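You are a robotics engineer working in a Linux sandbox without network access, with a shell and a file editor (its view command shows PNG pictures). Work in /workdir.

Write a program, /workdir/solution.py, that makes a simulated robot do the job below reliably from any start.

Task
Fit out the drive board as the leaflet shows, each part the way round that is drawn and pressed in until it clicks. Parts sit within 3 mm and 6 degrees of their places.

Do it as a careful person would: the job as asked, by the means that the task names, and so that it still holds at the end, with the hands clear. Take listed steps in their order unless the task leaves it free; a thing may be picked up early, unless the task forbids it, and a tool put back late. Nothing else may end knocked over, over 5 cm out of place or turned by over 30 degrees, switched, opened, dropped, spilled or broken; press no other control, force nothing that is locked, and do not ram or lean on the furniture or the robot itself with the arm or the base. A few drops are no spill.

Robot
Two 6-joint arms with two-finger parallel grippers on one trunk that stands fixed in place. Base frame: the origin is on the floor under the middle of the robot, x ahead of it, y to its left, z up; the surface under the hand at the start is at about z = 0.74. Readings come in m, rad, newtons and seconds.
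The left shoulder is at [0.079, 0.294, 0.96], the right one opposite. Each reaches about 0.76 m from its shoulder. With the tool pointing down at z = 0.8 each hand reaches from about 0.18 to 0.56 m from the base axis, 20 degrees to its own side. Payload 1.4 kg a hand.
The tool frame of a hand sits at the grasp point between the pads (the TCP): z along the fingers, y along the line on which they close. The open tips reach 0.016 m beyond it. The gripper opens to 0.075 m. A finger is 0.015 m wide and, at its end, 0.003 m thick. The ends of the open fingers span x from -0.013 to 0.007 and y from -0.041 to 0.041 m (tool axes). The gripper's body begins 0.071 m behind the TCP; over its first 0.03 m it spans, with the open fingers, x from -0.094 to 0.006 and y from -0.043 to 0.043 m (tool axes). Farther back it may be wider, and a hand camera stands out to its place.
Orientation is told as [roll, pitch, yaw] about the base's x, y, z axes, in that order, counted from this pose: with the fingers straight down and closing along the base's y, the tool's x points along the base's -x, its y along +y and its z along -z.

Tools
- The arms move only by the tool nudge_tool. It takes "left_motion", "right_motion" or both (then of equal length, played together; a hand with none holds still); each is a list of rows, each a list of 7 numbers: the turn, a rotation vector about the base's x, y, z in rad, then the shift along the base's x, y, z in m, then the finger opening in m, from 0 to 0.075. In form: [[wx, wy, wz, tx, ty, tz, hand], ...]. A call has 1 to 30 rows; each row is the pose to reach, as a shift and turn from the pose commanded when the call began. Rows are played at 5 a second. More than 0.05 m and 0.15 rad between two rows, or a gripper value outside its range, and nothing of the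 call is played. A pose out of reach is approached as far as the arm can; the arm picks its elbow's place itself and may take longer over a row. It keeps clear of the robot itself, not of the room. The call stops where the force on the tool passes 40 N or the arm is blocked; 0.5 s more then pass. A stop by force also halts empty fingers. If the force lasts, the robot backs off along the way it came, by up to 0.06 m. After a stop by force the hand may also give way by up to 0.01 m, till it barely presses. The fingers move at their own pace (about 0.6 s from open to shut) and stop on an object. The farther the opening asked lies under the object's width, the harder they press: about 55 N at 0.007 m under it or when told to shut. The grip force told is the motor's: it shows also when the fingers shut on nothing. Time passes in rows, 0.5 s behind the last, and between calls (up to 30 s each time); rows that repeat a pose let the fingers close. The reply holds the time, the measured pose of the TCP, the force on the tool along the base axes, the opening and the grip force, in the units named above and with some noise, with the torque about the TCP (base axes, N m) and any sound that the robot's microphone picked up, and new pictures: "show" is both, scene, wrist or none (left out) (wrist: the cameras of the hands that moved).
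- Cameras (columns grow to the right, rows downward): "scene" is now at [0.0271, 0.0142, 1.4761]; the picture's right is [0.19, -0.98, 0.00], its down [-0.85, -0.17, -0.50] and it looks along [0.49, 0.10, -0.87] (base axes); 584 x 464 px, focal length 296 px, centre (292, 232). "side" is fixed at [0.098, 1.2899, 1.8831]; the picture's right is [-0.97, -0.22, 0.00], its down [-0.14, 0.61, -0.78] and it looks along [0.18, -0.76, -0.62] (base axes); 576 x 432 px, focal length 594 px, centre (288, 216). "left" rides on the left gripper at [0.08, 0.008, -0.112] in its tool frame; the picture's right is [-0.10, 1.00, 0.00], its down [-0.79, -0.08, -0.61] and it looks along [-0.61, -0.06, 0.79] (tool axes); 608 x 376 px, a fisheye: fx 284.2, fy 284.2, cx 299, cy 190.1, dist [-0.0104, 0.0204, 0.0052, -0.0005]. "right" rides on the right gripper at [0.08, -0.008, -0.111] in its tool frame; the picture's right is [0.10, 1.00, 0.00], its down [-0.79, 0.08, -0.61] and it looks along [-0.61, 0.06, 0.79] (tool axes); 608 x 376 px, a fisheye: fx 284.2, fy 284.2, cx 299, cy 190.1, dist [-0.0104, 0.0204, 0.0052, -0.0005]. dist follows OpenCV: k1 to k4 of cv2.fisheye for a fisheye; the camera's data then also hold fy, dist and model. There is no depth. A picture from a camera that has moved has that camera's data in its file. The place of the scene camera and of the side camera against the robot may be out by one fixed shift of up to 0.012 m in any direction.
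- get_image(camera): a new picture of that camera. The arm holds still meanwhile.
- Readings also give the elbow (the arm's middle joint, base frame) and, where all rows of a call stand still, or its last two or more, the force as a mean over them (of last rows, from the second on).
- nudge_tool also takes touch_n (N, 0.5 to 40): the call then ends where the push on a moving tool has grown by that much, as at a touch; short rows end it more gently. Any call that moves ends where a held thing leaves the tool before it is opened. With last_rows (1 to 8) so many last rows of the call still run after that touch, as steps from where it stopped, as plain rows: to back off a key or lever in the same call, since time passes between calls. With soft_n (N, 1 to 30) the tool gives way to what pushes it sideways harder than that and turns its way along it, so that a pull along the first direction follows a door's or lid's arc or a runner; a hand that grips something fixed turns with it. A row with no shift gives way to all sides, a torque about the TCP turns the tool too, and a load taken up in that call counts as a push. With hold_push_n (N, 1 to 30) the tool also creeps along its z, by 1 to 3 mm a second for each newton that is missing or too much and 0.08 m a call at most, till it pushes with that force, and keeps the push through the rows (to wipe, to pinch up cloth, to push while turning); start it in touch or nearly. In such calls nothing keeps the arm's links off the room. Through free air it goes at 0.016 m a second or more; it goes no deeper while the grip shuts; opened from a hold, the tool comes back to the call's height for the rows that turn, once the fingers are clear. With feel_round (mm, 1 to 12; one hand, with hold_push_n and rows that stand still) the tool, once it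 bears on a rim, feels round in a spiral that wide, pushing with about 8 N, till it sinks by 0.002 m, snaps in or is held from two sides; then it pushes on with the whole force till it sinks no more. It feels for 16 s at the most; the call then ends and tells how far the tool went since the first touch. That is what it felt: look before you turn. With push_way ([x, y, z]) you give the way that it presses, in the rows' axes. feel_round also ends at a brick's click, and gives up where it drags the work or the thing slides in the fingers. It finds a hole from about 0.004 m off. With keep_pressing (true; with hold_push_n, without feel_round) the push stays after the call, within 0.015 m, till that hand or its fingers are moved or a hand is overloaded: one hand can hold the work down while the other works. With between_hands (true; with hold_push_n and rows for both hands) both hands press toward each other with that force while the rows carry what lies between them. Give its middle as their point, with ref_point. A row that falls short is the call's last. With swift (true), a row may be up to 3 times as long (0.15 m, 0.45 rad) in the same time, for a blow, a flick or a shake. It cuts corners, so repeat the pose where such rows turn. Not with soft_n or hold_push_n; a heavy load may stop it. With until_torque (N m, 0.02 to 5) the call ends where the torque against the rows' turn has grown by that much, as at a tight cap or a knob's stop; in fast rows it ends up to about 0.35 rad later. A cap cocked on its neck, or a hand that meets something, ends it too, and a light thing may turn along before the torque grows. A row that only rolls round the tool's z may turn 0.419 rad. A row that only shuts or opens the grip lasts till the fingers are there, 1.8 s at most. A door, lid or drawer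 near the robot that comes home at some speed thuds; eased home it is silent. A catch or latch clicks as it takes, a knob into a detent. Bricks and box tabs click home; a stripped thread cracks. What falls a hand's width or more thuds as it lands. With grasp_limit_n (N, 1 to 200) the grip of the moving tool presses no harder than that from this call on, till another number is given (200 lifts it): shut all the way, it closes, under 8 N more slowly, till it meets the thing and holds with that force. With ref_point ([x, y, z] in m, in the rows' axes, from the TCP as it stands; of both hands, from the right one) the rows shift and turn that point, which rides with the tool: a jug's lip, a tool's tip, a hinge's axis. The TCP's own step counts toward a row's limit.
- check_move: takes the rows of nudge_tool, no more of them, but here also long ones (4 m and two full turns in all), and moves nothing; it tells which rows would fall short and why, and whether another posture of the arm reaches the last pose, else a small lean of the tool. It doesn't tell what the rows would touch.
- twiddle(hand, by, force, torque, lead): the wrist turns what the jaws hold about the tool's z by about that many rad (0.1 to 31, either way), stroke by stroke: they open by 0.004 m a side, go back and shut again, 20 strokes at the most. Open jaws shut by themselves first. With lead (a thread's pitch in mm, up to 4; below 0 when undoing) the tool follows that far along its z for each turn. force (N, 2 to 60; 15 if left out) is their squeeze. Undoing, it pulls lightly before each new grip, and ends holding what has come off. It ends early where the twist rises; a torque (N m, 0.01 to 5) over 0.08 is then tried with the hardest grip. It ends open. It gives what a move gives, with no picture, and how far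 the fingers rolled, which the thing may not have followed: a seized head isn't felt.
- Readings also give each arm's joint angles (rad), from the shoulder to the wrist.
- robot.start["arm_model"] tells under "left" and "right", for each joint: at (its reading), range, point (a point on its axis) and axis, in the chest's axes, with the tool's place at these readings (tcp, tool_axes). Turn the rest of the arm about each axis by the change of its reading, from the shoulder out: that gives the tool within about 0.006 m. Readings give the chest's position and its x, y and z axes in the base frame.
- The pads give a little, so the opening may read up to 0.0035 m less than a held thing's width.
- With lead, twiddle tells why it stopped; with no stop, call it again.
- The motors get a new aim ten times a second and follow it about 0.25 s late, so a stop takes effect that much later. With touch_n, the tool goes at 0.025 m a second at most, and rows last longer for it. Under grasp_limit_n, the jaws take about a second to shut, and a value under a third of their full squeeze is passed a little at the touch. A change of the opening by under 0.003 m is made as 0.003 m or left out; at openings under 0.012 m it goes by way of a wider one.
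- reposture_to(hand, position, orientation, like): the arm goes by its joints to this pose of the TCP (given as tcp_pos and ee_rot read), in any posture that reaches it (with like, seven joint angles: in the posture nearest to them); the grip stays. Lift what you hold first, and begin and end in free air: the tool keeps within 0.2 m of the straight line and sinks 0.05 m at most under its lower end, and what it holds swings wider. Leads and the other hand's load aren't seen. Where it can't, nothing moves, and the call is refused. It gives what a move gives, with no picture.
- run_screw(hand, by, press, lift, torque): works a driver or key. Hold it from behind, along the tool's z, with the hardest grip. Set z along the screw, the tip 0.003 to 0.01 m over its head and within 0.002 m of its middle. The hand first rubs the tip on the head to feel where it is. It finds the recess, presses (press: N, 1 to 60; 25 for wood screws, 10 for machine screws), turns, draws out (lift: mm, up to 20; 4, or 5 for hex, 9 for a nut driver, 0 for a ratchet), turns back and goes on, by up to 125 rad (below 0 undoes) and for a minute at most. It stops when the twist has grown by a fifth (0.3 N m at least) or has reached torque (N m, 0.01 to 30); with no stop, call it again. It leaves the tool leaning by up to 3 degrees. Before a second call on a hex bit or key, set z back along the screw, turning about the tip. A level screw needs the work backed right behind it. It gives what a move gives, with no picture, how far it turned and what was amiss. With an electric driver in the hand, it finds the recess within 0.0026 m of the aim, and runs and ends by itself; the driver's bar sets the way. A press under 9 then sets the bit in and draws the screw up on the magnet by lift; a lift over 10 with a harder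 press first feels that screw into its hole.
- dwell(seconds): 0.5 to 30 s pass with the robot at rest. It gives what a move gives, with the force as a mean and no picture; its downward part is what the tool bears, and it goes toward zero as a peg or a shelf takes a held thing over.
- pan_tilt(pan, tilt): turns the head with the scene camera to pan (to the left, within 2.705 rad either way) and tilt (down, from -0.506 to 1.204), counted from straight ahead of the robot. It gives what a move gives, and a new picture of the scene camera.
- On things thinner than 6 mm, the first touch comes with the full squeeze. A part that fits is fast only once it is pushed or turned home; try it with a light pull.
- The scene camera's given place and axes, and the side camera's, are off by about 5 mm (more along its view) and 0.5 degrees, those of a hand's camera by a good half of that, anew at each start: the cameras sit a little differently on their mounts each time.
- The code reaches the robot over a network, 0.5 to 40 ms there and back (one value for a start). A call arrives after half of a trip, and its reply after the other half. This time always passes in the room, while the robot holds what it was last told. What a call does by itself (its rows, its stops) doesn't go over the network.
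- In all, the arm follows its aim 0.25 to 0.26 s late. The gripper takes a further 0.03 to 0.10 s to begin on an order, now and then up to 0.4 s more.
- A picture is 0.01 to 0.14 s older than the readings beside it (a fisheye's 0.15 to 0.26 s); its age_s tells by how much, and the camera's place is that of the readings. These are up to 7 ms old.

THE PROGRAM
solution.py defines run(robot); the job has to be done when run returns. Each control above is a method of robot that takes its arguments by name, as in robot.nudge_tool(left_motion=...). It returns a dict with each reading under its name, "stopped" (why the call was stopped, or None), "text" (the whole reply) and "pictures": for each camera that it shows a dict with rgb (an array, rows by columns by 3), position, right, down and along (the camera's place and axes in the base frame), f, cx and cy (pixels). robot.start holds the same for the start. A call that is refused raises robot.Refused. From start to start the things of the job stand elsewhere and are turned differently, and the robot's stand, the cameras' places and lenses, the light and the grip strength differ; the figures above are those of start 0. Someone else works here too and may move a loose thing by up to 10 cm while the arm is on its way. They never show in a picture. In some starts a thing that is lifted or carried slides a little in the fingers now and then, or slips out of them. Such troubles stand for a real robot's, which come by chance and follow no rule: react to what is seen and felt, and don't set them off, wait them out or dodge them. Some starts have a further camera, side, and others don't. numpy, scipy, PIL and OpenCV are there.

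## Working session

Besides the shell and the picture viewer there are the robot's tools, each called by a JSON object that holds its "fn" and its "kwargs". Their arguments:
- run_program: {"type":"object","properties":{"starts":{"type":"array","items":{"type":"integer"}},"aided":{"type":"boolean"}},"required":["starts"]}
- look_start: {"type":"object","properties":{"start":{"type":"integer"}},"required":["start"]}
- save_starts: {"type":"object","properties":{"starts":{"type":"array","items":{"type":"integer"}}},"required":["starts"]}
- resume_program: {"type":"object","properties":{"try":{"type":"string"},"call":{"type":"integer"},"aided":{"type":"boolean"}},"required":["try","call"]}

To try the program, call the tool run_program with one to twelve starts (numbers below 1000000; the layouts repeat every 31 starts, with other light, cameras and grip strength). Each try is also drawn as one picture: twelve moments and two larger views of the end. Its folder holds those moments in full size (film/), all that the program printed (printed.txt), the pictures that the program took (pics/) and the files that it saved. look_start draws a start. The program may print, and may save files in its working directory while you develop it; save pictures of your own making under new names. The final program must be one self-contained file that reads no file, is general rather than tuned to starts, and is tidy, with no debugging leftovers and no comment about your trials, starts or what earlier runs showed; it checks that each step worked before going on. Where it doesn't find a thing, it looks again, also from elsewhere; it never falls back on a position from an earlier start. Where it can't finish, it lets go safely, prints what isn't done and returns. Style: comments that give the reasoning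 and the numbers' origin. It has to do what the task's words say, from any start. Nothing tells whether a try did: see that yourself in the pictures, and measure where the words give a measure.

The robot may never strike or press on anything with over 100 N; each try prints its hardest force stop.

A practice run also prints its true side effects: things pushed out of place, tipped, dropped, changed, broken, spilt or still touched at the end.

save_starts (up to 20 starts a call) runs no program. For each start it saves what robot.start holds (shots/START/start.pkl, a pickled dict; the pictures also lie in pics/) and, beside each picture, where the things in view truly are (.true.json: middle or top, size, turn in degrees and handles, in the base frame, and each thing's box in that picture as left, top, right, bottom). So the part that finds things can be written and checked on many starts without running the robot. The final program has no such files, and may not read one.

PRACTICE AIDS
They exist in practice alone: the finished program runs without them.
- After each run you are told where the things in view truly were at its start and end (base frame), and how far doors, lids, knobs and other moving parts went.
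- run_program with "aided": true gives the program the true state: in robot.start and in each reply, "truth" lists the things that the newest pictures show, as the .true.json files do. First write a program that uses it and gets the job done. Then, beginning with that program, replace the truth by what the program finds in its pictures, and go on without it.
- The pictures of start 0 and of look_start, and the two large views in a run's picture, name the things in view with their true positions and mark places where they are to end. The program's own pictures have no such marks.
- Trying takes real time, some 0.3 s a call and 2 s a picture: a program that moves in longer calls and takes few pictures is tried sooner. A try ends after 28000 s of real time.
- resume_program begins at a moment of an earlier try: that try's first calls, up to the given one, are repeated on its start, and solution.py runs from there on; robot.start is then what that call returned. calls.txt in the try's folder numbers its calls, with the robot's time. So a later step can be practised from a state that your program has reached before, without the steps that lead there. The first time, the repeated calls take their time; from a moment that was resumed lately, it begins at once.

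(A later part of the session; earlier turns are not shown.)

```bash
cd /workdir && cat src/f_plan.py
```

```text
# ---------------------------------------------------------------- room for the hand


def surface_points(solids, spacing):
    """Points about that far apart (mm) on the edges and faces of convex solids."""
    points = []
    for s in solids:
        for a, b, c in s.points[ConvexHull(s.points).simplices]:
            n = int(max(np.linalg.norm(b - a), np.linalg.norm(c - a)) / (0.3 * spacing * MM)) + 1
            u, v = np.array([(i, j) for i in range(n + 1) for j in range(n + 1 - i)]).T[..., None] / n
            points.append(a + u * (b - a) + v * (c - a))
    points = np.vstack([s.points for s in solids] + points)
    corners = sum(len(s.points) for s in solids)
    spread = np.unique(np.round(points / (spacing * MM)), axis=0, return_index=True)[1]
    return points[np.union1d(np.arange(corners), spread)]


# The hand's outline as the other hand's camera shows it from the side, and as the robot's description gives it.
TIP_RINGS = [(16, 3, 7, -7), (4.5, 5, 7, -13), (-14, 8.5, 7, -33.5)]
ROOT_RINGS = [(-14, 8.5, 7, -33.5), (-32.5, 16, 7, -53.5), (-39.5, 19, 7, -63.5)], [(-40, 19, 7, -64), (-46, 23, 7, -94), (-62, 24, 7, -94)]
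FINGERS = {side: Shape([s for rings in (TIP_RINGS, *ROOT_RINGS) for s in finger_solids(side, rings)], 100) for side in (1, -1)}
PALM = Shape([box((-94, 7), 86, (-101, -62), "finger"), box((-72, -16), 56, (-190, -101), "finger"),
              box((-16, 70), 10, (-130, -118), "finger"), box((67, 95), 40, (-126, -98), "finger")], 100)
TIP, ROOT = surface_points(FINGERS[1].solids[:2], 6), surface_points(FINGERS[1].solids[2:], 16)
BODY = surface_points(PALM.solids, 18)


def whole_hand(T, opening):
    return [(FINGERS[side], T @ pose(p=EY * side * opening / 2)) for side in (1, -1)] + [(PALM, T)]


@functools.lru_cache(64)
def hand_points(opening):
    """Points on the finger tips, and on the rest of the hand, in the tool's frame."""
    def pair(points):
        points = points + EY * opening / 2
        return np.vstack([points, points * [1, -1, 1]])
    return pair(TIP), np.vstack([pair(ROOT), BODY])


class Relief:
    """The height of everything on the bench, on a 1 mm grid. What is above it can be reached from straight above."""

    CORNER, SIZE = np.array([-0.1, -0.9]), (1200, 1800)

    def __init__(self, scene, ground=BENCH):
        self.heights, self.grown = np.full(self.SIZE, BENCH, np.float32), {}
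        solids = [carry(T, s.points) for shape, T in scene for s in shape.solids]
        for points in sorted(solids, key=lambda p: p[:, 2].max()):
            outline = cv2.convexHull(np.int32(np.round((points[:, 1::-1] - self.CORNER[::-1]) / MM)))
            cv2.fillConvexPoly(self.heights, outline, float(points[:, 2].max()))
        np.maximum(self.heights, ground, out=self.heights)

    def room(self, points, margin):
        """How high the lowest of the points (last but one axis) is over anything within the margin (mm) beside it."""
        cell = max(margin // 6, 1)
        if margin not in self.grown:
            coarse = cv2.dilate(self.heights, np.ones((cell, cell)), anchor=(0, 0))[::cell, ::cell]
            disc = cv2.getStructuringElement(cv2.MORPH_ELLIPSE, (2 * (margin // cell) + 1,) * 2)
            self.grown[margin] = cv2.dilate(coarse, disc)
        i, j = (np.clip(((points[..., k] - self.CORNER[k]) / MM + 0.5).astype(int), 0, self.SIZE[k] - 1) for k in (0, 1))
        return (points[..., 2] - self.grown[margin][i // cell, j // cell]).min(-1, initial=1)

    def free_spots(self, region, count):
        """Places on the bare bench within a region (rows of its corners) that are farthest from anything else."""
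        inside = np.zeros(self.SIZE, np.uint8)
        cv2.fillConvexPoly(inside, np.int32((region[:, 1::-1] - self.CORNER[::-1]) / MM), 1)
        room = cv2.distanceTransform(np.uint8(self.heights < BENCH + MM), cv2.DIST_L2, 5) * inside
        spots = []
        while len(spots) < count and room.max() > 30:
            i, j = np.unravel_index(room.argmax(), room.shape)
            spots.append(np.r_[self.CORNER + np.array([i, j]) * MM, BENCH])
            cv2.circle(room, (int(j), int(i)), 70, 0, -1)
        return spots


def arm_points(side, q):
    """Middles of balls, 50 mm in radius, that cover the forearm and the wrist's motors."""
    frames = link_frames(side, q)
    forearm = [frames[2, :3, 3] + f * (frames[3, :3, 3] - frames[2, :3, 3]) for f in (0.4, 0.6, 0.8, 1)]
    return np.array(forearm + [frames[4, :3, 3], carry(frames[4], (0.04, 0, 0))])


# ---------------------------------------------------------------- ways to hold a part


def box_clearance(solid, places, points):
    """For each place, how far some points about it stay from a box."""
    low, high = solid.points.min(0), solid.points.max(0)
    apart = np.abs(np.float32(places - (low + high) / 2).T[..., None] + np.float32(points).T[:, None])
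    return (apart - np.float32(high - low)[:, None, None] / 2).max(0).min(1)


def finger_section(z):
    """A finger's thickness and the x of its back (mm) at a height z (mm) of the tool's frame."""
    rings = np.array(TIP_RINGS + ROOT_RINGS[0][1:] + ROOT_RINGS[1])[::-1]
    return np.interp(z, rings[:, 0], rings[:, 1]), np.interp(z, rings[:, 0], rings[:, 3])


def hand_clearance(points, opening):
    """Roughly how far (m) the nearest of some points (last but one axis, in the tool's frame) is from the hand."""
    x, y, z = np.moveaxis(points / MM, -1, 0)
    thick, back = finger_section(z)
    out = np.abs(y) - opening / 2 / MM
    finger = np.maximum.reduce([x - 7, 0.75 * (back - x), -out, out - thick, z - 16])
    body = np.maximum.reduce([x - 7, -94 - x, np.abs(y) - 43, z + 62])
    camera = np.maximum.reduce([x - 95, -x, np.abs(y) - 25, z + 98])
    return np.minimum.reduce([finger, body, camera]).min(-1) * MM


class Holds:
    """The ways to hold one kind of part: tool poses in the part's frame, with the width and a cost for each.

    The jaws close on two faces of a block, and the tool may lean any way about that axis. For each lean the pads are
    laid as far over the faces as the bench, in each resting pose, the socket, or room for a second hand allow.
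    """

    def __init__(self, kind):
        depth = max(seat.depth for seat in SEATS if seat.kind is kind)
        floors = np.array([T[2] for T, _ in kind.rests])
        # The card's slot may be at the very edge of the reach, where each degree of lean counts.
        found, leans = [], np.arange(-180, 180, 3 if kind is CARD else 6) * DEG
        for (block, axis, plugging), sign, lean in itertools.product(kind.grips, (1, -1), leans):
            low, high = block.points.min(0), block.points.max(0)
            closing, face = np.eye(3)[axis], np.delete(np.eye(3), axis, 0)
            way = np.array([np.sin(lean), -np.cos(lean)]) @ face
            R = np.c_[np.cross(sign * closing, way), sign * closing, way]
            middle, width, size = (low + high) / 2, (high - low)[axis], face @ (high - low)

            def grid(reach, step):
                spans = [np.arange(-(r // step), r // step + 0.5) * step for r in reach]
                return middle + np.stack(np.meshgrid(*spans), -1).reshape(-1, 2) @ face

            places, samples = grid(size / 2 + 8 * MM, 1.5 * MM) - 9 * MM * way, grid(size / 2 - 0.3 * MM, 2.3 * MM)
            x, _, z = np.moveaxis(np.float32(samples @ R / MM) - np.float32(places @ R / MM)[:, None], -1, 0)
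            covered = (z < 16) & (z > -6) & (x < 7) & (x > np.minimum(-7 - 0.52 * (16 - z), 1.1 * z - 18))
            area = covered.sum(1) * 2.3 ** 2
            places, covered, area = places[area > 30], covered[area > 30], area[area > 30]
            pads = covered @ samples / covered.sum(1)[:, None]
            # A push goes straight through pads that lie over the block's middle; beside it, it would turn the part.
            cost = 60 / np.minimum(area, 200) + 0.04 * np.abs((pads - middle) @ face[0]) / MM + (plugging is None)
            tips, rest = (points @ R.T for points in hand_points(width + 2 * MM))
            for solid in kind.shape.solids:
                if np.abs(solid.points[:, axis] - middle[axis]).max() > width / 2 + 0.1 * MM:
                    cost += np.array([np.inf, 0.5, 0])[np.digitize(box_clearance(solid, places, tips), (1.5 * MM, 4 * MM))]
            room = np.minimum((tips @ floors[:, :3].T).min(0), (rest @ floors[:, :3].T).min(0) - 3 * MM)
            room = places @ floors[:, :3].T + floors[:, 3] + room
            lowest = places[:, 2] + tips[:, 2].min()
            wishes = [[column] for column in room.T]
            if plugging is not None:
                wishes += [[column, lowest - depth - MM] for column in room.T] + [[lowest - depth - MM]]
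                wishes += [[column, low[2] + 9 * MM - pads[:, 2]] for column in room.T] + [[lowest - high[2] + 15 * MM]]
            chosen = set()
            for wish, need in itertools.product(wishes, (1.5 * MM, 4.5 * MM)):
                fitting = np.where(np.min(wish, 0) > need, cost, np.inf)
                if len(fitting) and fitting.min() < np.inf:
                    chosen.add(fitting.argmin())
            # A leaning hand bends under the push and sees the socket at a flat angle.
            seating = np.inf if plugging is None or way[2] > -0.57 else plugging + 8 * (1 + way[2])
            found += [(pose(R, places[k]), width, cost[k], seating, room[k] > MM) for k in chosen]
        self.T, self.width, self.cost, self.seating, self.clears_bench = (np.array(column) for column in zip(*found))
        self.takers = np.flatnonzero((self.seating < 1.7) & (self.cost < 0.8))

    def passing_costs(self, giver, width, need=2 * MM):
        """The cost of taking the part with each of the takers' holds, while another hand holds it like this.

        The robot doesn't let its hands come together if they point much the same way.
        """
        relative = inverse(giver) @ self.T[self.takers]
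        clearance = np.where(relative[:, 2, 2] < np.cos(75 * DEG), np.inf, -1)
        for taken in np.unique(self.width[self.takers]):
            which = np.flatnonzero(self.width[self.takers] == taken)
            for own, other in ((width, taken + PASSING_PLAY), (width, taken), (width + PASSING_PLAY, taken)):
                for points in hand_points(other)[:1 + (other > taken)]:
                    which = which[clearance[which] > need]
                    clearance[which] = np.minimum(clearance[which], hand_clearance(carry_all(relative[which], points), own))
        return np.where(clearance > need, PASSING + 2 * np.exp(-np.abs(clearance) / (2.5 * MM)), np.inf)

    def passing(self):
        costs = np.full((len(self.T), len(self.takers)), np.inf)
        for k in np.flatnonzero(self.clears_bench.any(1) & (self.seating > 1.7) & (self.cost < 1)):
            costs[k] = self.passing_costs(self.T[k], self.width[k])
        return costs


@functools.cache
def holds_of(kind):
    """All fuses have one shape."""
    return holds_of(BLUE) if kind in (GREEN, YELLOW) else Holds(kind)


# ---------------------------------------------------------------- choosing arm, hold and regrasps

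HOVER = 0.04  # the hand comes straight down, and goes straight up, over this height
STANDOFF = pose(p=-0.07 * EZ)  # from here a hand comes up to the other one, and to here it draws back
PASSING_PLAY = 0.011  # by this much the jaws stand open while a part goes from hand to hand
# The cost of setting a part down once, and of passing it to the other hand, against 1 for a tight or stretched grasp.
REGRASP, PASSING = 2.5, 1.8


def pose_costs(arm, relief, tools, widths):
    """The cost of each tool pose: 0 at ease, more near a joint's stop or other things, infinite where it can't be."""
    ease = np.minimum(arm.ease(tools), arm.ease(pose(p=0.6 * HOVER * EZ) @ tools))
    cost = np.where(ease > 0.02, 1.5 * np.exp(-np.maximum(ease, 0) / 0.1), np.inf)
    widths = np.broadcast_to(widths, len(tools))
    for width in np.unique(widths):
        for play, tip_margin, margin, height, price in ((7, 2, 6, 3.5 * MM, np.inf), (14, 4, 14, 8 * MM, 0.7)):
            which = np.flatnonzero((widths == width) & (cost < np.inf))
            tips, rest = (carry_all(tools[which], points) for points in hand_points(width + play * MM))
            cost[which[(relief.room(tips, tip_margin) < MM) | (relief.room(rest, margin) < height)]] += price
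    return cost


class Pick:
    """A way to take a part: the hold's number, the tool's pose in the part's frame and the width that the jaws span."""

    def __init__(self, cost, arm, number, hold, span):
        self.cost, self.arm, self.number, self.hold, self.span = cost, arm, number, hold, span


class Plan:
    """The cheapest ways to bring a part to its seat: straight, through the other hand, or by way of the bench.

    A part that lies on its side is taken from above and passed to the other hand, which takes it by its head.
    Costs are tables by arm and hold.
    """

    def __init__(self, arms, seat, board, relief, spots, dislike):
        self.arms, self.seat, self.kind, self.relief, self.holds = arms, seat, seat.kind, relief, holds_of(seat.kind)
        self.goals = [board @ seat.T, board @ seat.T @ HALF_TURN][:1 + seat.kind.either_way]
        self.spots, self.dislike, self.cost = spots, dislike, self.holds.cost + dislike
        seating = [self.seat_costs(arm, self.holds.T, self.holds.width).min(0) for arm in arms]
        self.seated = np.array(seating) + self.holds.seating + self.cost

    def seat_costs(self, arm, holds, widths):
        return np.array([pose_costs(arm, self.relief, goal @ holds, widths) for goal in self.goals])

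    def passed(self):
        return (self.holds.passing + self.seated[::-1, None, self.holds.takers]).min(2, initial=np.inf) + self.cost

    def staging(self):
        """Resting poses on free spots, the cost of going on from each, and that of going there with each hold."""
        stages, costs = [np.zeros((0, 4, 4))], [np.zeros((0, *self.cost.shape))]
        for number, (rest, tip) in enumerate(self.kind.rests):
            usable = np.flatnonzero(self.holds.clears_bench[:, number])
            if tip < 20 * DEG or not len(usable) or not self.spots:
                continue
            rest = shifted(rest, -carry(rest, self.kind.middle) * [1, 1, 0])
            lying = np.array([pose(turn(EZ * a), spot) @ rest for spot in self.spots for a in np.arange(0, 360, 30) * DEG])
            tools, widths = (lying[:, None] @ self.holds.T[usable]).reshape(-1, 4, 4), np.tile(self.holds.width[usable], len(lying))
            cost = np.full((len(lying), *self.cost.shape), np.inf)
            for k, arm in enumerate(self.arms):
                cost[:, k, usable] = pose_costs(arm, self.relief, tools, widths).reshape(len(lying), -1) + 0.1 / tip
            stages.append(lying)
            costs.append(cost)
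        costs, staged = np.concatenate(costs), np.inf
        for _ in range(3):
            onward = (costs + np.minimum(np.minimum(self.seated, self.passed), staged)).min((1, 2), initial=30) + REGRASP
            staged = (costs + onward[:, None, None]).min(0, initial=np.inf) + self.cost
        return np.concatenate(stages), onward, staged

    def pick(self, T, aside):
        """The best way to take the part at pose T; with aside, only to put it down again."""
        holds = self.holds
        here = np.array([pose_costs(arm, self.relief, T @ holds.T, holds.width) for arm in self.arms])
        total = here + (np.inf if aside else self.seated)
        if here.min() < np.inf and not aside and total.min() > PASSING + 1:
            total = np.minimum(total, here + self.passed)
        if here.min() < np.inf and total.min() > REGRASP + self.seated.min() + 1.5:
            total = np.minimum(total, here + self.staging[2])
        k, number = np.unravel_index(total.argmin(), total.shape)
        best = Pick(total.min(), self.arms[k], number, holds.T[number], holds.width[number])
        if best.cost > REGRASP + self.seated.min() + 5 and self.kind is not CARD:
            return min([best] + [self.askew(T, a * DEG) for a in (12, -12, 24, -24, 36, -36)], key=lambda pick: pick.cost)
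        return best

    def askew(self, T, angle):
        """Where the hand can't get square to a part, it takes it askew, which is good enough to move it on the bench."""
        tools = turned(T, EZ * angle, carry(T, self.kind.middle)) @ self.holds.T
        points = carry(T, surface_points(self.kind.shape.solids, 5))
        lowest = carry_all(tools, TIP * [1, 0, 1])[..., 2].min(1)
        across = np.abs(np.einsum("hpa,ha->hp", points - tools[:, None, :3, 3], tools[:, :3, 1]))
        spans = np.ceil(np.where(points[:, 2] > lowest[:, None] - MM, across, 0).max(1) / (1.5 * MM)) * 3 * MM
        total = np.array([pose_costs(arm, self.relief, tools, spans) for arm in self.arms]) + self.staging[2]
        total[:, (spans > WIDEST - 0.01) | (np.abs(tools[:, 2, 1]) > 0.2)] = np.inf
        k, number = np.unravel_index(total.argmin(), total.shape)
        return Pick(total.min() + 1.5 + 4 * abs(angle), self.arms[k], number, inverse(T) @ tools[number], spans[number])

    def seat_pose(self, arm):
        """The cost of plugging in the part as the arm truly holds it, and the part's pose when it is home."""
        costs = self.seat_costs(arm, arm.hold[None], arm.width)[:, 0] + self.holds.seating[arm.meant]
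        return costs.min() + self.dislike[self.arms.index(arm), arm.meant], self.goals[costs.argmin()]

    def takers(self, arm):
        """Holds with which the other hand could take the part and plug it in, each with its cost, the best first."""
        costs = self.holds.passing_costs(arm.hold, arm.width) + self.seated[self.arms.index(arm.other), self.holds.takers]
        return [(costs[k], self.holds.takers[k]) for k in np.argsort(costs)[:8] if costs[k] < np.inf]

    def stage_pose(self, arm):
        """The cost of going on by way of the bench, and where to set the part down."""
        stages, onward, _ = self.staging
        # If the part sits so that the fingers would touch down first, it is let go from a little higher.
        for drop in (0, 0.003, 0.007):
            costs = pose_costs(arm, self.relief, pose(p=EZ * (drop + MM)) @ stages @ arm.hold, arm.width) + onward
            if costs.min(initial=np.inf) < 30:
                return costs.min() + drop / 0.005, shifted(stages[costs.argmin()], EZ * drop)
        # With no resting pose for this hold, it is let go just over the bench from an upright hand and topples.
        points = np.vstack([carry(inverse(arm.hold), self.kind.shape.corners), *hand_points(arm.width)])
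        axes = attitudes(range(-90, 91, 30), (0,))
        tools = poses(axes[:, None], np.reshape(self.spots, (-1, 3)) + EZ * (points[:, 2].max() + 2.5 * MM))
        costs = pose_costs(arm, self.relief, tools, arm.width) + 3 * REGRASP
        return (costs.min(), tools[costs.argmin()] @ inverse(arm.hold)) if len(costs) else (np.inf, None)


def meeting_pose(giver, hold, relief):
    """Where to hold a part so that the other hand can take it with that hold: low, at ease, the arms well apart."""
    turns = Rotation.random(4000, random_state=0).as_matrix()
    turns = turns[((turns @ giver.hold[:3, 2])[:, 2] < 0) & ((turns @ hold[:3, 2])[:, 2] < 0)]
    places = np.array(list(itertools.product((0.3, 0.36, 0.42), (-0.07, 0, 0.07), BENCH + np.array([0.11, 0.15, 0.2]))))
    meetings = poses(turns[:, None], places - (turns @ giver.load.kind.middle)[:, None])
    hands = [(giver, giver.hold), (giver.other, hold)]
    cost = 6 * meetings[:, 2, 3] + 3 * meetings[:, 0, 3]
    for arm, H in hands:
        ease = np.minimum(arm.ease(meetings @ H), arm.ease(meetings @ H @ STANDOFF))
        cost += np.where(ease > 0.1, 3 * np.exp(-np.maximum(ease, 0) / 0.25), np.inf) + arm.side * (meetings @ H)[:, 1, 2]
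    hand = np.vstack(hand_points(0.045))
    for k in np.argsort(cost)[:300]:
        T = meetings[k]
        if cost[k] < np.inf and all(is_free(relief, arm, T @ H @ back, hand) for arm, H in hands for back in (np.eye(4), STANDOFF)):
            if cdist(*(arm_points(arm.side, joints_for(arm.side, T @ H)) for arm, H in hands)).min() > 0.195:
                return T
    return None


# ---------------------------------------------------------------- sliding a part that no grasp can reach

# Shut fingers reach 0.06 m farther than a grasp, since they may lean far over with the camera rolled to the side.
STROKING = attitudes(range(-50, 51, 10), (20, 30, 38, 44, 48, 50, 52, 54, 57, 60, 64), (0, 45, -45, 60, -60, 75, -75, 90, -90, 105, -105))
GRASPING = attitudes((-20, 0, 20), range(0, 46, 9))
STROKE_CELL, RUN_UP = 0.008, 6
SHUT_TIPS = np.vstack([surface_points(FINGERS[side].solids[:2], 5) for side in (1, -1)])
SHUT_REST = np.vstack([surface_points(FINGERS[side].solids[2:], 9) for side in (1, -1)] + [BODY])


def lowest_tips(axes):
    """For each attitude, the point of the shut finger tips (in the tool's frame) that touches down first."""
    corners = np.array([(x, y, 16) for x in (7, -7) for y in (3, -3)]) * MM
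    weight = np.exp(-(corners @ axes[:, 2].T).T / (0.3 * MM))
    return weight @ corners / weight.sum(1, keepdims=True)


def tips_at(axes, points):
    """Tool poses that put the shut tips on each of the points, in each attitude."""
    return poses(axes[:, None], points - np.einsum("nab,nb->na", axes, lowest_tips(axes))[:, None])


def stroke_costs(arm, relief, axes, points):
    """The cost of having the tips on each point (columns) in each attitude (rows).

    At a price the elbow may be nearly straight, and the fingers may graze an edge.
    """
    tools = tips_at(axes, points)
    ease = arm.ease(tools) + 0.13
    cost, which = np.full(len(tools), np.inf), np.flatnonzero(ease > 0)
    tips, rest = (carry_all(tools[which], points) for points in (SHUT_TIPS, SHUT_REST))
    bare, ample = (np.minimum(relief.room(tips, margin), relief.room(rest, 2 * margin) - margin * MM) for margin in (0, 3))
    tightness = np.exp(-np.clip(bare, -2 * MM, 1) / (3 * MM)) + 2 * np.exp(-np.maximum(ample, 0) / (4 * MM))
    cost[which] = np.where(bare > -1.5 * MM, 2 * np.exp(-ease[which] / 0.15) + tightness, np.inf)
    return cost.reshape(len(axes), -1)


def ways_out(arms, thing, relief):
    """On a grid about a part: the cost of sliding it from each cell to where it can be grasped, and each cell's toll."""
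    centre, top = carry(thing.T, thing.kind.weight_centre), carry(thing.T, thing.kind.shape.corners)[:, 2].max()
    steps = np.arange(-30, 31) * STROKE_CELL
    cells = np.stack(np.broadcast_arrays(centre[0] + steps[:, None], centre[1] + steps[None], BENCH + MM), -1)
    # The part may rub along the board where it has to, but the way leads through the open where there is room.
    rubbing, narrow = (relief.room(cells[..., None, :], margin) < 0 for margin in (16, 26))
    rubbing[29:32, 29:32] = False
    open_cells = np.nonzero(~rubbing & (cells[..., 0] > 0.25))
    distance, toll = np.full((2, *rubbing.shape), np.inf)
    for arm in arms:
        axes, at = outward(arm.side, centre) @ GRASPING, cells[open_cells] + EZ * max(1.5 * MM, top - BENCH - 0.019)
        tools = tips_at(axes, at)
        tools[:, :2, 3] += 3 * MM * tools[:, :2, 2]
        graspable = pose_costs(arm, relief, tools, round(2 * thing.kind.radius, 3)).reshape(len(axes), -1).min(0) < 1.4
        distance[open_cells] = np.where(graspable, 0, distance[open_cells])
        toll[open_cells] = np.where(np.linalg.norm((at - shoulder(arm.side))[:, :2], axis=1) < 0.745, 1 + narrow[open_cells], toll[open_cells])
    # Where it lies no grasp was found, whatever this rough test says.
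    distance[np.hypot(steps[:, None], steps[None]) < 0.025] = np.inf
    for _ in range(90):
        distance = np.minimum(distance, toll + minimum_filter(distance, footprint=[[0, 1, 0], [1, 1, 1], [0, 1, 0]]))
        distance = np.minimum(distance, 1.41 * toll + minimum_filter(distance, 3))
    return distance, toll


class Stroke:
    """A straight way of the shut finger tips in one attitude, the force (N) they bear down with, and the part's shift."""

    def __init__(self, cost, arm=None, axes=None, way=None, force=0, shift=None):
        self.cost, self.arm, self.axes, self.way, self.force, self.shift = cost, arm, axes, way, force, shift


def contacts(arm, thing, relief, own):
    """Where the tips could move a part, the best first: cost, point, force (N) and the attitudes that suit.

    They draw it along by its top, or push it with no force from above, as low as can be and just past its middle.
    """
    centre, top = carry(thing.T, thing.kind.weight_centre), own.heights.max()
    level, towards = thing.T[:3, np.argsort(np.abs(thing.T[2, :3]))[:2]], outward(arm.side, centre)
    found = [(z / 0.01, np.r_[centre[:2], BENCH + z] + 3 * MM * towards[:, 0], 0) for z in (0.005, 0.011, 0.017) if BENCH + z < top - 0.007]
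    for offset in np.array(list(itertools.product((0, -7, 7, -10.5, 10.5), repeat=2))) * MM:
        point = np.r_[(centre + level @ offset)[:2], top]
        if all(own.room(point[None] + level @ step, 0) < 2 * MM for step in 2.5 * MM * np.vstack([np.eye(2), -np.eye(2)])):
            found.append((np.linalg.norm(offset) / 0.007 + (top - BENCH) / 0.008, point, 5))
    rated = []
    for price, point, force in found:
        costs = stroke_costs(arm, relief, towards @ STROKING, point[None])[:, 0]
        order = np.argsort(costs)[:40]
        rated.append((price + 2 * costs.min(), price, point, force, towards @ STROKING[order[costs[order] < np.inf]]))
    return [contact for cost, *contact in sorted(rated, key=lambda contact: contact[0]) if cost < np.inf]


def plan_stroke(arms, thing, relief):
    """The best stroke for bringing a part toward a place where a hand can grasp it."""
    corners, own = carry(thing.T, thing.kind.shape.corners), Relief([(thing.kind.shape, thing.T)])
    height = corners[:, 2].max() - BENCH
    distance, toll = ways_out(arms, thing, relief)
    best = Stroke(np.inf)
    for arm in arms:
        options = contacts(arm, thing, relief, own)
        for heading in [turn(EZ * angle * DEG)[:, 0] for angle in range(0, 360, 15)]:
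            index = tuple(np.round(30 + np.arange(18)[:, None] * heading[:2]).astype(int).T)
            left = distance[index] + 0.4 * np.cumsum(toll[index])
            # Drawn by its top, a part tips over unless its leading edge is about as far ahead as it is tall.
            draws = [option for option in options if option[2] and ((corners - option[1]) @ heading).max() > 0.8 * height]
            for price, point, force, axes in draws[:3] + [option for option in options if not option[2]]:
                # A pushed part turns off the tips after some 60 mm, and a tall one may roll over under them.
                most = 8 if not force else 5 if height > 0.017 else 17
                ends = [end for end in range(3, most + 1) if left[end] < min(left[0], best.cost - price)]
                if not ends:
                    continue
                way = point + STROKE_CELL * np.arange(0 if force else -RUN_UP, ends[-1] + 1)[:, None] * heading
                costs, firsts = stroke_costs(arm, relief, axes, way), np.zeros(len(axes), int)
                if not force:
                    # The tips come down at the last place before the part that is clear of it.
                    clear = own.room(carry_all(tips_at(axes, way[:RUN_UP]), SHUT_TIPS), 3).reshape(len(axes), -1) > 2 * MM
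                    firsts = np.where(clear, np.arange(RUN_UP), 0).max(1)
                    costs[~clear.any(1)] = np.inf
                for k, end in itertools.product(range(len(axes)), ends):
                    span = slice(firsts[k], firsts[k] + end + 1 + (not force))
                    cost = costs[k, span].max() + costs[k, span].mean() + left[end] + price
                    if cost < best.cost:
                        best = Stroke(cost, arm, axes[k], way[span], force, end * STROKE_CELL * heading)
    return best
```

```bash
cd /workdir && cat src/g_bench.py src/h_travel.py
```

```text
# ---------------------------------------------------------------- what is where

# The robot's own mounting slab and the feet of its arms, in the base frame.
ROBOT = Shape([box((-70, 175), 930, (740, 880), "grey", edges=False)]
              + [box((0, 125), about(y, 120), (880, 1050), "grey", edges=False) for y in (-300, 300)])
# The work area about the board, in its frame. Beside it stand the tools of other jobs, up to 0.1 m tall.
AREA = np.array([(-0.26, -0.44), (0.25, 0.4)])
NEIGHBOURS = Shape([box((-140, 400), ys, (-28, 72), "grey", edges=False) for ys in ((-800, -455), (425, 800))])
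MAT = Shape([box((-240, 150), (-440, 280), (-29, -28), "mat", edges=False)])
NEXT_TABLE = Shape([box((-255, 400), (303, 800), (-29, -28), "white", edges=False)])
LEAFLET_SLOPE = np.tan(60 * DEG)
# What there is to find, the big things first, since they explain much of the pictures.
WANTED = {TRAY: 1, HOLDER: 1, STAND: 1, CARD: 1, RED: 3, PURPLE: 3, BLUE: 1, GREEN: 1, YELLOW: 1, JUMPER: 1, RELAY: 2}
# Agreement with the pictures from which a thing is still there, is believed when new, and is sought no further.
PRESENT, CONVINCING, CERTAIN = 0.13, 0.3, 0.62
ANY_WAY = Rotation.random(700, random_state=1).as_matrix()  # no way of lying is much over 20 degrees from one of these


class Thing:
    def __init__(self, kind, T):
        self.kind, self.T, self.seat = kind, T, None
        self.sure = True  # False once a picture has shown that it isn't here any more
        self.facing = 0  # the evidence so far that it is this way round

    @property
    def middle(self):
        return carry(self.T, self.kind.middle)

    def check_way_round(self, views, others):
        """A driver's outline is the same both ways round, so its stripe is weighed by itself."""
        if self.kind in (RED, PURPLE):
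            patches = [Patch(view, self.middle, self.kind.radius, MM, others, size=40) for view in views]
            self.facing += sum(patch.preference(self.kind.shape, self.T, self.T @ HALF_TURN) for patch in patches)
            if self.facing < 0:
                self.T, self.facing = self.T @ HALF_TURN, -self.facing


def settled(kind, T):
    """The nearest pose in which a part lies still on the bench."""
    rest = max(kind.rests, key=lambda pair: pair[0][2, :3] @ T[2, :3])[0]
    R = Rotation.align_vectors([EZ], [T[:3, :3] @ rest[2, :3]])[0].as_matrix() @ T[:3, :3]
    return pose(R, np.r_[(carry(T, kind.middle) - R @ kind.middle)[:2], BENCH + rest[2, 3]])


def bench_grid(xs, ys):
    return np.stack(np.broadcast_arrays(xs[:, None], ys[None], BENCH), -1)


class Bench:
    """The robot's knowledge of the work place. All poses are in one frame, which is tied to the board once found."""

    def __init__(self):
        self.board, self.things, self.ground = None, [], Relief([(ROBOT, np.eye(4))])
        self.views = []  # the pictures that were taken since a thing was last moved

    def loose(self):
        return [t for t in self.things if t.kind.grips and not t.seat]

    def lacks(self, kind):
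        return WANTED[kind] - sum(t.kind is kind for t in self.things)

    def is_filled(self, seat):
        return any(t.seat is seat for t in self.things)

    def take(self, thing):
        self.things.remove(thing)
        self.views = []

    def scene(self, *without):
        return [(BOARD, self.board), (NEXT_TABLE, self.board)] + [(t.kind.shape, t.T) for t in self.things if t not in without]

    def relief(self, *without, seated=()):
        if self.board is None:
            return self.ground
        return Relief(self.scene(*without) + [(seat.kind.shape, self.board @ seat.T) for seat in seated], self.ground.heights)

    def find_board(self, view):
        """The board's place to about 0.02 m, from the head's camera. Most of the bench ahead is mat."""
        ahead = bench_grid(np.arange(0.3, 0.65, 0.01), np.arange(-0.4, 0.3, 0.01)).reshape(-1, 3)
        view.rgb = view.raw * np.float32(PALETTE[MAT_FACE] / usual_colour(view.sample(view.project(ahead), view.raw)))
        T = pose(p=(0.5, 0, BENCH + BOARD_HEIGHT))
        for reach, turns in ((0.25, [0]), (0.04, range(-9, 10, 3))):
            patch = Patch(view, T[:3, 3], 0.17, reach, size=45)
            mean, _, T = max((patch.slide(BOARD, twisted(T, np.r_[EZ * a * DEG, 0, 0, 0])) for a in turns),
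                             key=lambda match: match[1])
        self.board = T
        return mean

    def find_leaflets(self, view):
        """The leaflets are big white sheets on ramps behind the board. The head's camera shows where their feet are."""
        step = 4 * MM
        xs, ys = self.board[0, 3] + np.arange(0.13, 0.45, step), self.board[1, 3] + np.arange(-0.6, 0.268, step)
        lightness, redness, _ = np.moveaxis(tone(view.sample(view.project(bench_grid(xs, ys)))) - LOOK_TONES[MAT_FACE, 0], -1, 0)
        _, labels, stats, _ = cv2.connectedComponentsWithStats(np.uint8((redness > 0.08) & (lightness > -0.1)))
        sheets = (labels > 0) & (stats[labels, cv2.CC_STAT_AREA] * step ** 2 > 0.008)
        feet = median_filter(np.where(sheets.any(0), xs[sheets.argmax(0)], xs[-1]), 23, mode="nearest") - 6 * MM
        x, y = (corner + np.arange(size) * MM for corner, size in zip(Relief.CORNER, Relief.SIZE))
        ramps = np.clip((x[:, None] - np.interp(y, ys, feet, right=xs[-1])) * LEAFLET_SLOPE, 0, 0.3)
        self.ground = Relief([(ROBOT, np.eye(4)), (NEIGHBOURS, self.board)], np.float32(BENCH + ramps))

    def balance(self, view):
        """Scale the picture's colours so that the mat, and the board where it fills the view, look as usual."""
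        height, width = view.raw.shape[:2]
        uv = np.stack(np.meshgrid(np.arange(5, width, 9), np.arange(5, height, 9)), -1).reshape(-1, 2)
        uv = uv[view.shows(uv, 25)]
        faces = faces_of(cast(view.with_hand(self.scene() + [(MAT, self.board)]), view.T[:3, 3], view.rays(uv)))
        colours = view.raw[uv[:, 1], uv[:, 0]]
        on_mat, on_board = faces == MAT_FACE, faces == PCB_FACE
        if on_mat.sum() > 40:
            gain = PALETTE[MAT_FACE] / usual_colour(colours[on_mat])
        elif on_board.sum() > 40:
            gain = view.gain * PALETTE[PCB_FACE, 1] / np.median(colours[on_board, 1] * view.gain[1])
        else:
            gain = view.gain
        if view.reliable_gain:
            # From picture to picture only the exposure changes, and by less than a third.
            gain = view.gain * np.clip(np.mean(gain / view.gain), 0.75, 1.33)
        view.rgb = view.raw * np.float32(gain)
        return gain

    def aim_at_board(self, view):
        """Turn a camera whose direction is some degrees off till the board is where the picture shows it."""
        for reach in (0.07, 0.015):
            patch = Patch(view, self.board[:3, 3], 0.17, reach, size=50)
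            sight = unit(self.board[:3, 3] - view.T[:3, 3])
            rolls = [turn(sight * a * reach / 0.07 * DEG) for a in range(-8, 9, 2)]
            found = [(patch.best(BOARD, pose(R @ self.board[:3, :3], self.board[:3, 3])), R) for R in rolls]
            (_, _, pixel), roll = max(found, key=lambda pair: pair[0][1])
            view.T = pose(roll.T @ turn(np.cross(view.rays(pixel)[0], sight)) @ view.T[:3, :3], view.T[:3, 3])

    def locate_camera(self, arm, view, others=(), reaches=(4, 2)):
        """Fit the board in a hand's picture. That gives the camera's true pose, which the arm learns from."""
        tool = view.T @ inverse(arm.mount)
        lever = np.eye(6)
        lever[3:, :3] = np.cross(self.board[:3, 3] - tool[:3, 3], np.eye(3))
        doubt = 4 * lever @ arm.errors.doubt(view.reading) @ lever.T
        loose = [(t.kind.shape, t.T) for t in self.things] + list(others)
        fit = fit_edges([view], BOARD, self.board, np.linalg.inv(doubt), loose, reaches)
        if fit.share > 0.2 and fit.share * fit.count > 40:
            view.T = self.board @ inverse(fit.T) @ view.T
            covariance = np.linalg.inv(lever.T @ fit.information @ lever + stiffness(30, 100))
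            arm.errors.learn(view.reading, view.T @ inverse(arm.mount), covariance)
            arm.local = twist_between(arm.errors.true(view.reading), view.T @ inverse(arm.mount))
            return fit
        return None

    def spots(self, view, kind):
        """Points on the bench or the board where a picture shows a kind's colour unexplained, with their strength."""
        height, width = view.raw.shape[:2]
        uv = np.stack(np.meshgrid(np.arange(0, width, 2), np.arange(0, height, 2)), -1)
        rays, tones = view.rays(uv), tone(view.rgb[::2, ::2])
        hits = cast(view.with_hand(self.scene()), view.T[:3, 3], rays)
        depth = np.minimum(hits[0], (BENCH - view.T[2, 3]) / np.minimum(rays[:, 2], -1e-3))
        points = view.T[:3, 3] + rays * (depth + 0.008 / np.minimum(rays[:, 2], -0.3))[:, None]
        on_board = carry(inverse(self.board), points)[:, :2]
        usable = ((on_board > AREA[0]) & (on_board < AREA[1])).all(1) & (hits[1] < len(self.scene()))
        usable = view.shows(uv) & (usable & (self.ground.room(points[:, None], 1) > 0)).reshape(uv.shape[:2])
        face = 2 * MATERIALS.index(kind.colour)
        own = np.maximum(likeness(tones, face), likeness(tones, face + 1))
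        other = ordinariness(tones, faces_of(hits).reshape(uv.shape[:2]))
        blur = 0.007 * view.f[0] / 2 / max(1.2 * (view.T[2, 3] - BENCH), 0.15)
        strength = cv2.GaussianBlur(np.float32(usable * own / (own + 3 * other + 0.2)), (0, 0), blur)
        peaks = (strength == cv2.dilate(strength, np.ones((7, 7)))) & (strength > 0.08) & usable
        return [(strength.flat[k], points[k]) for k in np.flatnonzero(peaks)]

    def best_views(self, kind, point):
        """Up to three near pictures in which little hides a point."""
        radius, worth = 0.6 * min(kind.radius, 0.04), []
        ring = point + radius * np.array([(0, 0, 0.3), (1, 0, 0), (-1, 0, 0), (0, 1, 0), (0, -1, 0)])
        for view in self.views:
            to = ring - view.T[:3, 3]
            depth = cast(view.with_hand(self.scene()), view.T[:3, 3], unit(to))[0]
            seen = view.shows(view.project(ring), 5) & (depth > np.linalg.norm(to, axis=1) - radius)
            worth.append(seen.mean() ** 3 / np.linalg.norm(to[0]))
        return [self.views[k] for k in np.argsort(worth)[::-1][:3] if worth[k] > 0.3 * max(worth)]

    def slots(self, kind):
        """Poses in which a part may stand upright in something."""
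        if kind is CARD:
            in_stand = [t.T @ way @ IN_STAND for t in self.things if t.kind is STAND for way in (np.eye(4), HALF_TURN)]
            return in_stand + [self.board @ SEATS[0].T]
        return [self.board @ seat.T for seat in SEATS if seat.kind is kind]

    def is_slotted(self, kind, T):
        return T[2, 2] > 0.97 and any(gap(T, slot)[0] < 0.014 for slot in self.slots(kind))

    def best_fit(self, kind, views, guesses, prior):
        """Fit each guess and choose the best. Outside a slot, a pose that cuts into something counts less."""
        others, relief, found = self.scene(), self.relief(), []
        core = kind.middle + 0.88 * (outline_of(kind) - kind.middle)
        for T in guesses:
            T = fit_part(views, kind, T, prior, others, (6, 3)).T
            sunk = 0 if self.is_slotted(kind, T) else max(-relief.room(carry(T, core), 0) - MM, 0)
            found.append((agreement(views, kind, T, others) - min(sunk / 0.015, 0.4), T))
        return max(found, key=lambda pair: pair[0])

    def examine(self, kind, point, views):
        """How well the pictures agree with a thing lying near a point, or standing in a slot there, and its pose."""
        guesses = [T for T in self.slots(kind) if np.linalg.norm((T[:3, 3] - point)[:2]) < kind.radius]
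        for view in views[:2]:
            found = []
            for rest, _ in kind.distinct_rests:
                middle = carry(rest, kind.middle)
                patch = Patch(view, np.r_[point[:2], BENCH + middle[2]], kind.radius, max(0.02, 0.9 * kind.radius), self.scene())
                # Steps of heading that move the thing's ends by about 6 mm.
                for heading in np.linspace(0, 2 * np.pi, 4 * int(kind.radius / 0.004), endpoint=False):
                    T = pose(turn(EZ * heading), np.r_[point[:2], BENCH]) @ shifted(rest, -middle * [1, 1, 0])
                    found.append(patch.slide(kind.shape, T)[1:])
            guesses += [T for _, T in sorted(found, key=lambda guess: -guess[0])[:4]]
        return self.best_fit(kind, views, guesses, stiffness((0.5, 0.5, 8), (4, 4, 0.7)))

    def examine_freely(self, kind, point, views, lying):
        """The same for a part that leans on something or has fallen on the board. Two pictures give its height."""
        patches = [Patch(view, point, kind.radius, 0.02, self.scene(), size=14) for view in views[:2]]
        guesses = []
        for R in ANY_WAY:
            T = pose(R, point - R @ kind.middle)
            normal, pull, total = 0.02 * np.eye(3), 0.02 * point, 0
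            for patch in patches:
                _, score, pixel = patch.best(kind.shape, T)
                ray = patch.view.rays(pixel)[0]
                across = np.eye(3) - np.outer(ray, ray)
                normal, pull, total = normal + across, pull + across @ patch.view.T[:3, 3], total + score
            T = shifted(T, np.linalg.solve(normal, pull) - point)
            guesses.append((total, shifted(T, EZ * max(BENCH - carry(T, kind.shape.corners)[:, 2].min(), 0))))
        guesses = [T for _, T in sorted(guesses, key=lambda guess: -guess[0])[:10]] + [lying, shifted(lying, 3 * MM * EZ)]
        prior = stiffness(8, 3)
        return self.best_fit(kind, views, [fit_part(views, kind, T, prior, self.scene(), (6,)).T for T in guesses], prior)

    def search(self, kind, hints):
        """The poses at which the pictures show things of a kind that are not known yet, the clearest first."""
        count, found, tried = self.lacks(kind), [], []
        known = [t.middle for t in self.things if t.kind.colour == kind.colour]
        spots = sorted((spot for view in self.views for spot in self.spots(view, kind)), key=lambda spot: -spot[0])

        def is_new(point, others, apart=0.8 * kind.radius):
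            return all(np.linalg.norm((point - other)[:2]) > apart for other in others)

        def distinct():
            found.sort(key=lambda match: -match[0])
            middles = [carry(match[1], kind.middle) for match in found]
            return [match for k, match in enumerate(found) if is_new(middles[k], known + middles[:k])]

        for point in hints + [point for _, point in spots]:
            certain = [carry(T, kind.middle) for score, T, *_ in distinct() if score > CERTAIN]
            if len(tried) < count + 4 and is_new(point, known + certain) and is_new(point, tried, 0.018):
                tried.append(point)
                if views := self.best_views(kind, point + 0.005 * EZ):
                    found.append((*self.examine(kind, point, views), point, views))
        relief = self.relief()
        for score, T, point, views in sorted(found, key=lambda match: -match[0])[:count + 2] if kind.grips else ():
            settling = [match for match in distinct() if match[0] > (CONVINCING if self.is_slotted(kind, match[1]) else CERTAIN)]
            wanted = sum(match[0] > score or self.is_slotted(kind, match[1]) for match in settling) < count
            if wanted and relief.room(carry(T, outline_of(kind)) * [1, 1, 0] + EZ * (BENCH + MM), 3) < 0:
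                # More freedom lets a wrong pose fit better too, so a part is only taken to lean if that is clearly better.
                score, T = self.examine_freely(kind, carry(T, kind.middle) if score > CONVINCING else point, views, T)
                found.append((score - 0.06, T, point, views))
        return [(score, T, views) for score, T, _, views in distinct()]

    def review(self):
        """Find again what has moved, and find what is lacking."""
        doubted = [t for t in self.things if not t.sure]
        if any(t.kind is CARD and not t.seat and t.T[2, 2] > 0.95 for t in doubted):
            doubted += [t for t in self.things if t.kind is STAND]
        self.things = [t for t in self.things if t not in doubted]
        for kind in filter(self.lacks, WANTED):
            before = [t for t in doubted if t.kind is kind]
            hints = [t.middle for t in before] + [t.middle for t in self.things if (kind, t.kind) == (CARD, STAND)]
            for score, T, views in self.search(kind, hints)[:self.lacks(kind)]:
                if score > CONVINCING:
                    thing = Thing(kind, T)
                    thing.seat = next((t.seat for t in before if np.linalg.norm(t.middle - thing.middle) < 3 * MM), None)
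                    thing.check_way_round(views, self.scene())
                    self.things.append(thing)


@functools.cache
def outline_of(kind):
    return surface_points(kind.shape.solids, 5)


def fit_part(views, kind, T, prior, others, reaches):
    """fit_edges with the prior taken about the part's middle and not about its origin."""
    lever = np.eye(6)
    lever[3:, :3] = np.cross(T[:3, :3] @ kind.middle, np.eye(3))
    return fit_edges(views, kind.shape, T, lever.T @ prior @ lever, others, reaches)


def agreement(views, kind, T, others):
    """How well a pose explains the pictures, by its colours and by its edges."""
    colours, edges = [], []
    for view in views:
        colours.append(Patch(view, carry(T, kind.middle), kind.radius, MM, others).best(kind.shape, T)[0])
        found = Edges(view, kind.shape, T, others, 2)
        edges.append(found.match(T, 1.0)[1][~found.crease])
    return 0.2 * np.mean(colours) + np.hstack(edges).sum() / max(len(np.hstack(edges)), 20)


# Slips of a part in the jaws, in the tool's frame: turns about the pads' middle, and shifts, mostly out of the jaws.
SLIPS = np.array([shifted(turned(np.eye(4), EY * a * DEG, 8 * MM * EZ), np.array([x, 0, z]) * MM)
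                  for a in range(-30, 31, 10) for x in (-5, 0, 5) for z in (-4, 0, 4, 8)])


# ---------------------------------------------------------------- getting about


def raised(arm, T, height):
    """The pose lifted to at least that height, and drawn toward the shoulder as far as the reach demands."""
    if T[2, 3] >= height:
        return T
    T = shifted(T, EZ * (height - T[2, 3]))
    for _ in range(15):
        if arm.ease(T) > 0:
            return T
        T = shifted(T, 0.01 * unit((shoulder(arm.side) - T[:3, 3]) * [1, 1, 0]))
    return None


def swing_between(side, A, B, bulge):
    """Readings from A to B in steps that a row may take. All joints turn evenly, with a bulge added on the way."""
    a, b = joints_for(side, A), joints_for(side, B)
    share = np.linspace(0, 1, 80)[:, None]
    joints = a + share * (b - a) + np.sin(np.pi * share) * bulge
    if slack(joints).min() < min(slack(a), slack(b), 0.1) - 0.01:
        return None
    way, last = [], A
    for T, ahead in itertools.pairwise(link_frames(side, q)[6] for q in joints[1:]):
        distance, angle = gap(last, ahead)
        if distance > 0.04 or angle > 0.13:
            way.append(last := T)
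    return way + [B]


def is_free(relief, arm, T, hand):
    balls = arm_points(arm.side, joints_for(arm.side, T))
    return relief.room(carry(T, hand), 14) > 0.012 and relief.room(balls[balls[:, 0] > 0.2], 45) > 0.045


def apartness(arm, T, hand, other):
    """How much farther (m) than it should the arm at a pose stays from the other arm at a pose of its own."""
    balls = [arm_points(a.side, joints_for(a.side, P)) for a, P in ((arm, T), (arm.other, other))]
    return min(cdist(*balls).min() - 0.12, cdist(carry(T, hand), balls[1]).min() - 0.065,
               hand_clearance(carry(inverse(other) @ T, hand), arm.other.opening) - 0.015)


def travel(arm, T, relief, jaws=None):
    """Up, across and down to a pose, at the least height that clears everything. The jaws move once the hand is up.

    If the direct ways are barred, as by the other arm, ever wider detours are tried.
    """
    hand = [*hand_points(arm.opening), *hand_points(arm.opening if jaws is None else jaws)]
    if arm.load:
        hand.append(carry(inverse(arm.hold), surface_points(arm.load.kind.shape.solids, 10)))
    hand, here, other, ends = np.vstack(hand), arm.T, arm.other.T, []
    # Where the hands are close at the start or at the goal, it is enough that they come no closer.
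    least = min(0, *(apartness(arm, P, hand, other) - 0.003 for P in (here, T)))

    def is_clear(P):
        return is_free(relief, arm, P, hand) and apartness(arm, P, hand, other) > least

    for height in BENCH + np.array([0.05, 0.08, 0.11, 0.14, 0.18, 0.23, 0.3]):
        A, B = raised(arm, here, height), raised(arm, T, height)
        if A is not None and B is not None and is_clear(A) and is_clear(B):
            if all(apartness(arm, P, hand, other) > least - 0.005 for P in between(here, A) + between(B, T)):
                ends.append((A, B))
    bulges = np.random.default_rng(0).normal(size=(120, 6)) * np.linspace(0.15, 0.6, 120)[:, None]
    for (A, B), bulge in [(pair, 0) for pair in ends] + list(zip(itertools.cycle(ends), bulges)):
        start, end = arm.reading if A is here else arm.reading_for(A), arm.errors.reading_for(B)
        across = swing_between(arm.side, start, end, bulge)
        if across and all(map(is_clear, map(arm.errors.true, across[-2::-1]))):
            arm.local = np.zeros(6)
            up = [] if A is here else between(arm.reading, start)
            down = [] if B is T else between(end, arm.reading_for(T), 0.03)
            if jaws is not None:
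                arm.follow(up)
                up = []
            arm.follow(up + across + down, jaws)
            return
    raise Trouble(f"there is no free way for the {arm.name} arm")


def parking(side):
    return pose(aimed(0.6 * side, 0), (0.27, 0.46 * side, 1.0))


LOOKING = attitudes(range(-135, 136, 15), range(-20, 71, 10), (0, 45, -45, 90, -90))
# Places in the camera's frame that lie in the upper half of its picture, clear of the fingers, and a cost for each.
SIGHTS, SIGHT_COSTS = (np.array(column) for column in zip(*[
    (distance * unit(np.array([right, -up, 1])), cost) for distance in (0.18, 0.22, 0.26, 0.3, 0.35)
    for right, up, cost in ((0, 0.21, 0), (0, 0.42, 0.3), (0.4, 0.25, 0.5), (-0.4, 0.25, 0.5))]))


def from_side(heading, slope, distance):
    """A wish for a camera that looks toward a heading, at a slope from straight down (degrees), from that far."""
    eye = -distance * aimed(heading * DEG, slope * DEG)[:, 2]
    return lambda offsets: np.linalg.norm(offsets - eye, axis=1) / 0.05


def viewpoint(arm, points, wish, relief, scene, rivals):
    """The best tool pose for seeing some points past a scene, clear of the other arm at each of its rival poses.

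    The wish gives the cost of camera places, counted from the points' middle. The hand stays higher than the
    tallest loose thing, the card in its stand, in case that has been moved.
    """
    middle, hand = points.mean(0), np.vstack(hand_points(WIDEST))
    tools = poses(LOOKING[:, None], middle - carry(arm.mount, SIGHTS) @ LOOKING.transpose(0, 2, 1))
    eyes, ease = (tools @ arm.mount)[:, :3, 3], arm.ease(tools)
    cost = wish(eyes - middle) + np.tile(SIGHT_COSTS, len(LOOKING)) + np.abs(tools[:, 2, 1]) + np.exp(-np.abs(ease) / 0.2)
    order = np.flatnonzero(ease > 0.12)
    rough = carry_all(tools[order], hand[::9])
    free = (relief.room(rough, 18) > 0.02) & (rough[..., 2].min(1) > BENCH + 0.08)
    for other in rivals:
        free[free] = hand_clearance(carry(inverse(other), rough[free]), arm.other.opening) > 0.055
    best, least = None, np.inf
    for k in sorted(order[free], key=cost.__getitem__)[:400]:
        if cost[k] >= least:
            break
        to = points - eyes[k]
        total = cost[k] + 5 * (cast(scene, eyes[k], unit(to))[0] < np.linalg.norm(to, axis=1)).mean()
        if total < least and is_free(relief, arm, shifted(tools[k], -0.01 * EZ), hand):
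            if all(apartness(arm, tools[k], hand, other) > 0.035 for other in rivals):
                best, least = tools[k], total
    if best is None:
        raise Trouble(f"the {arm.name} hand finds no place to look from")
    return best
```

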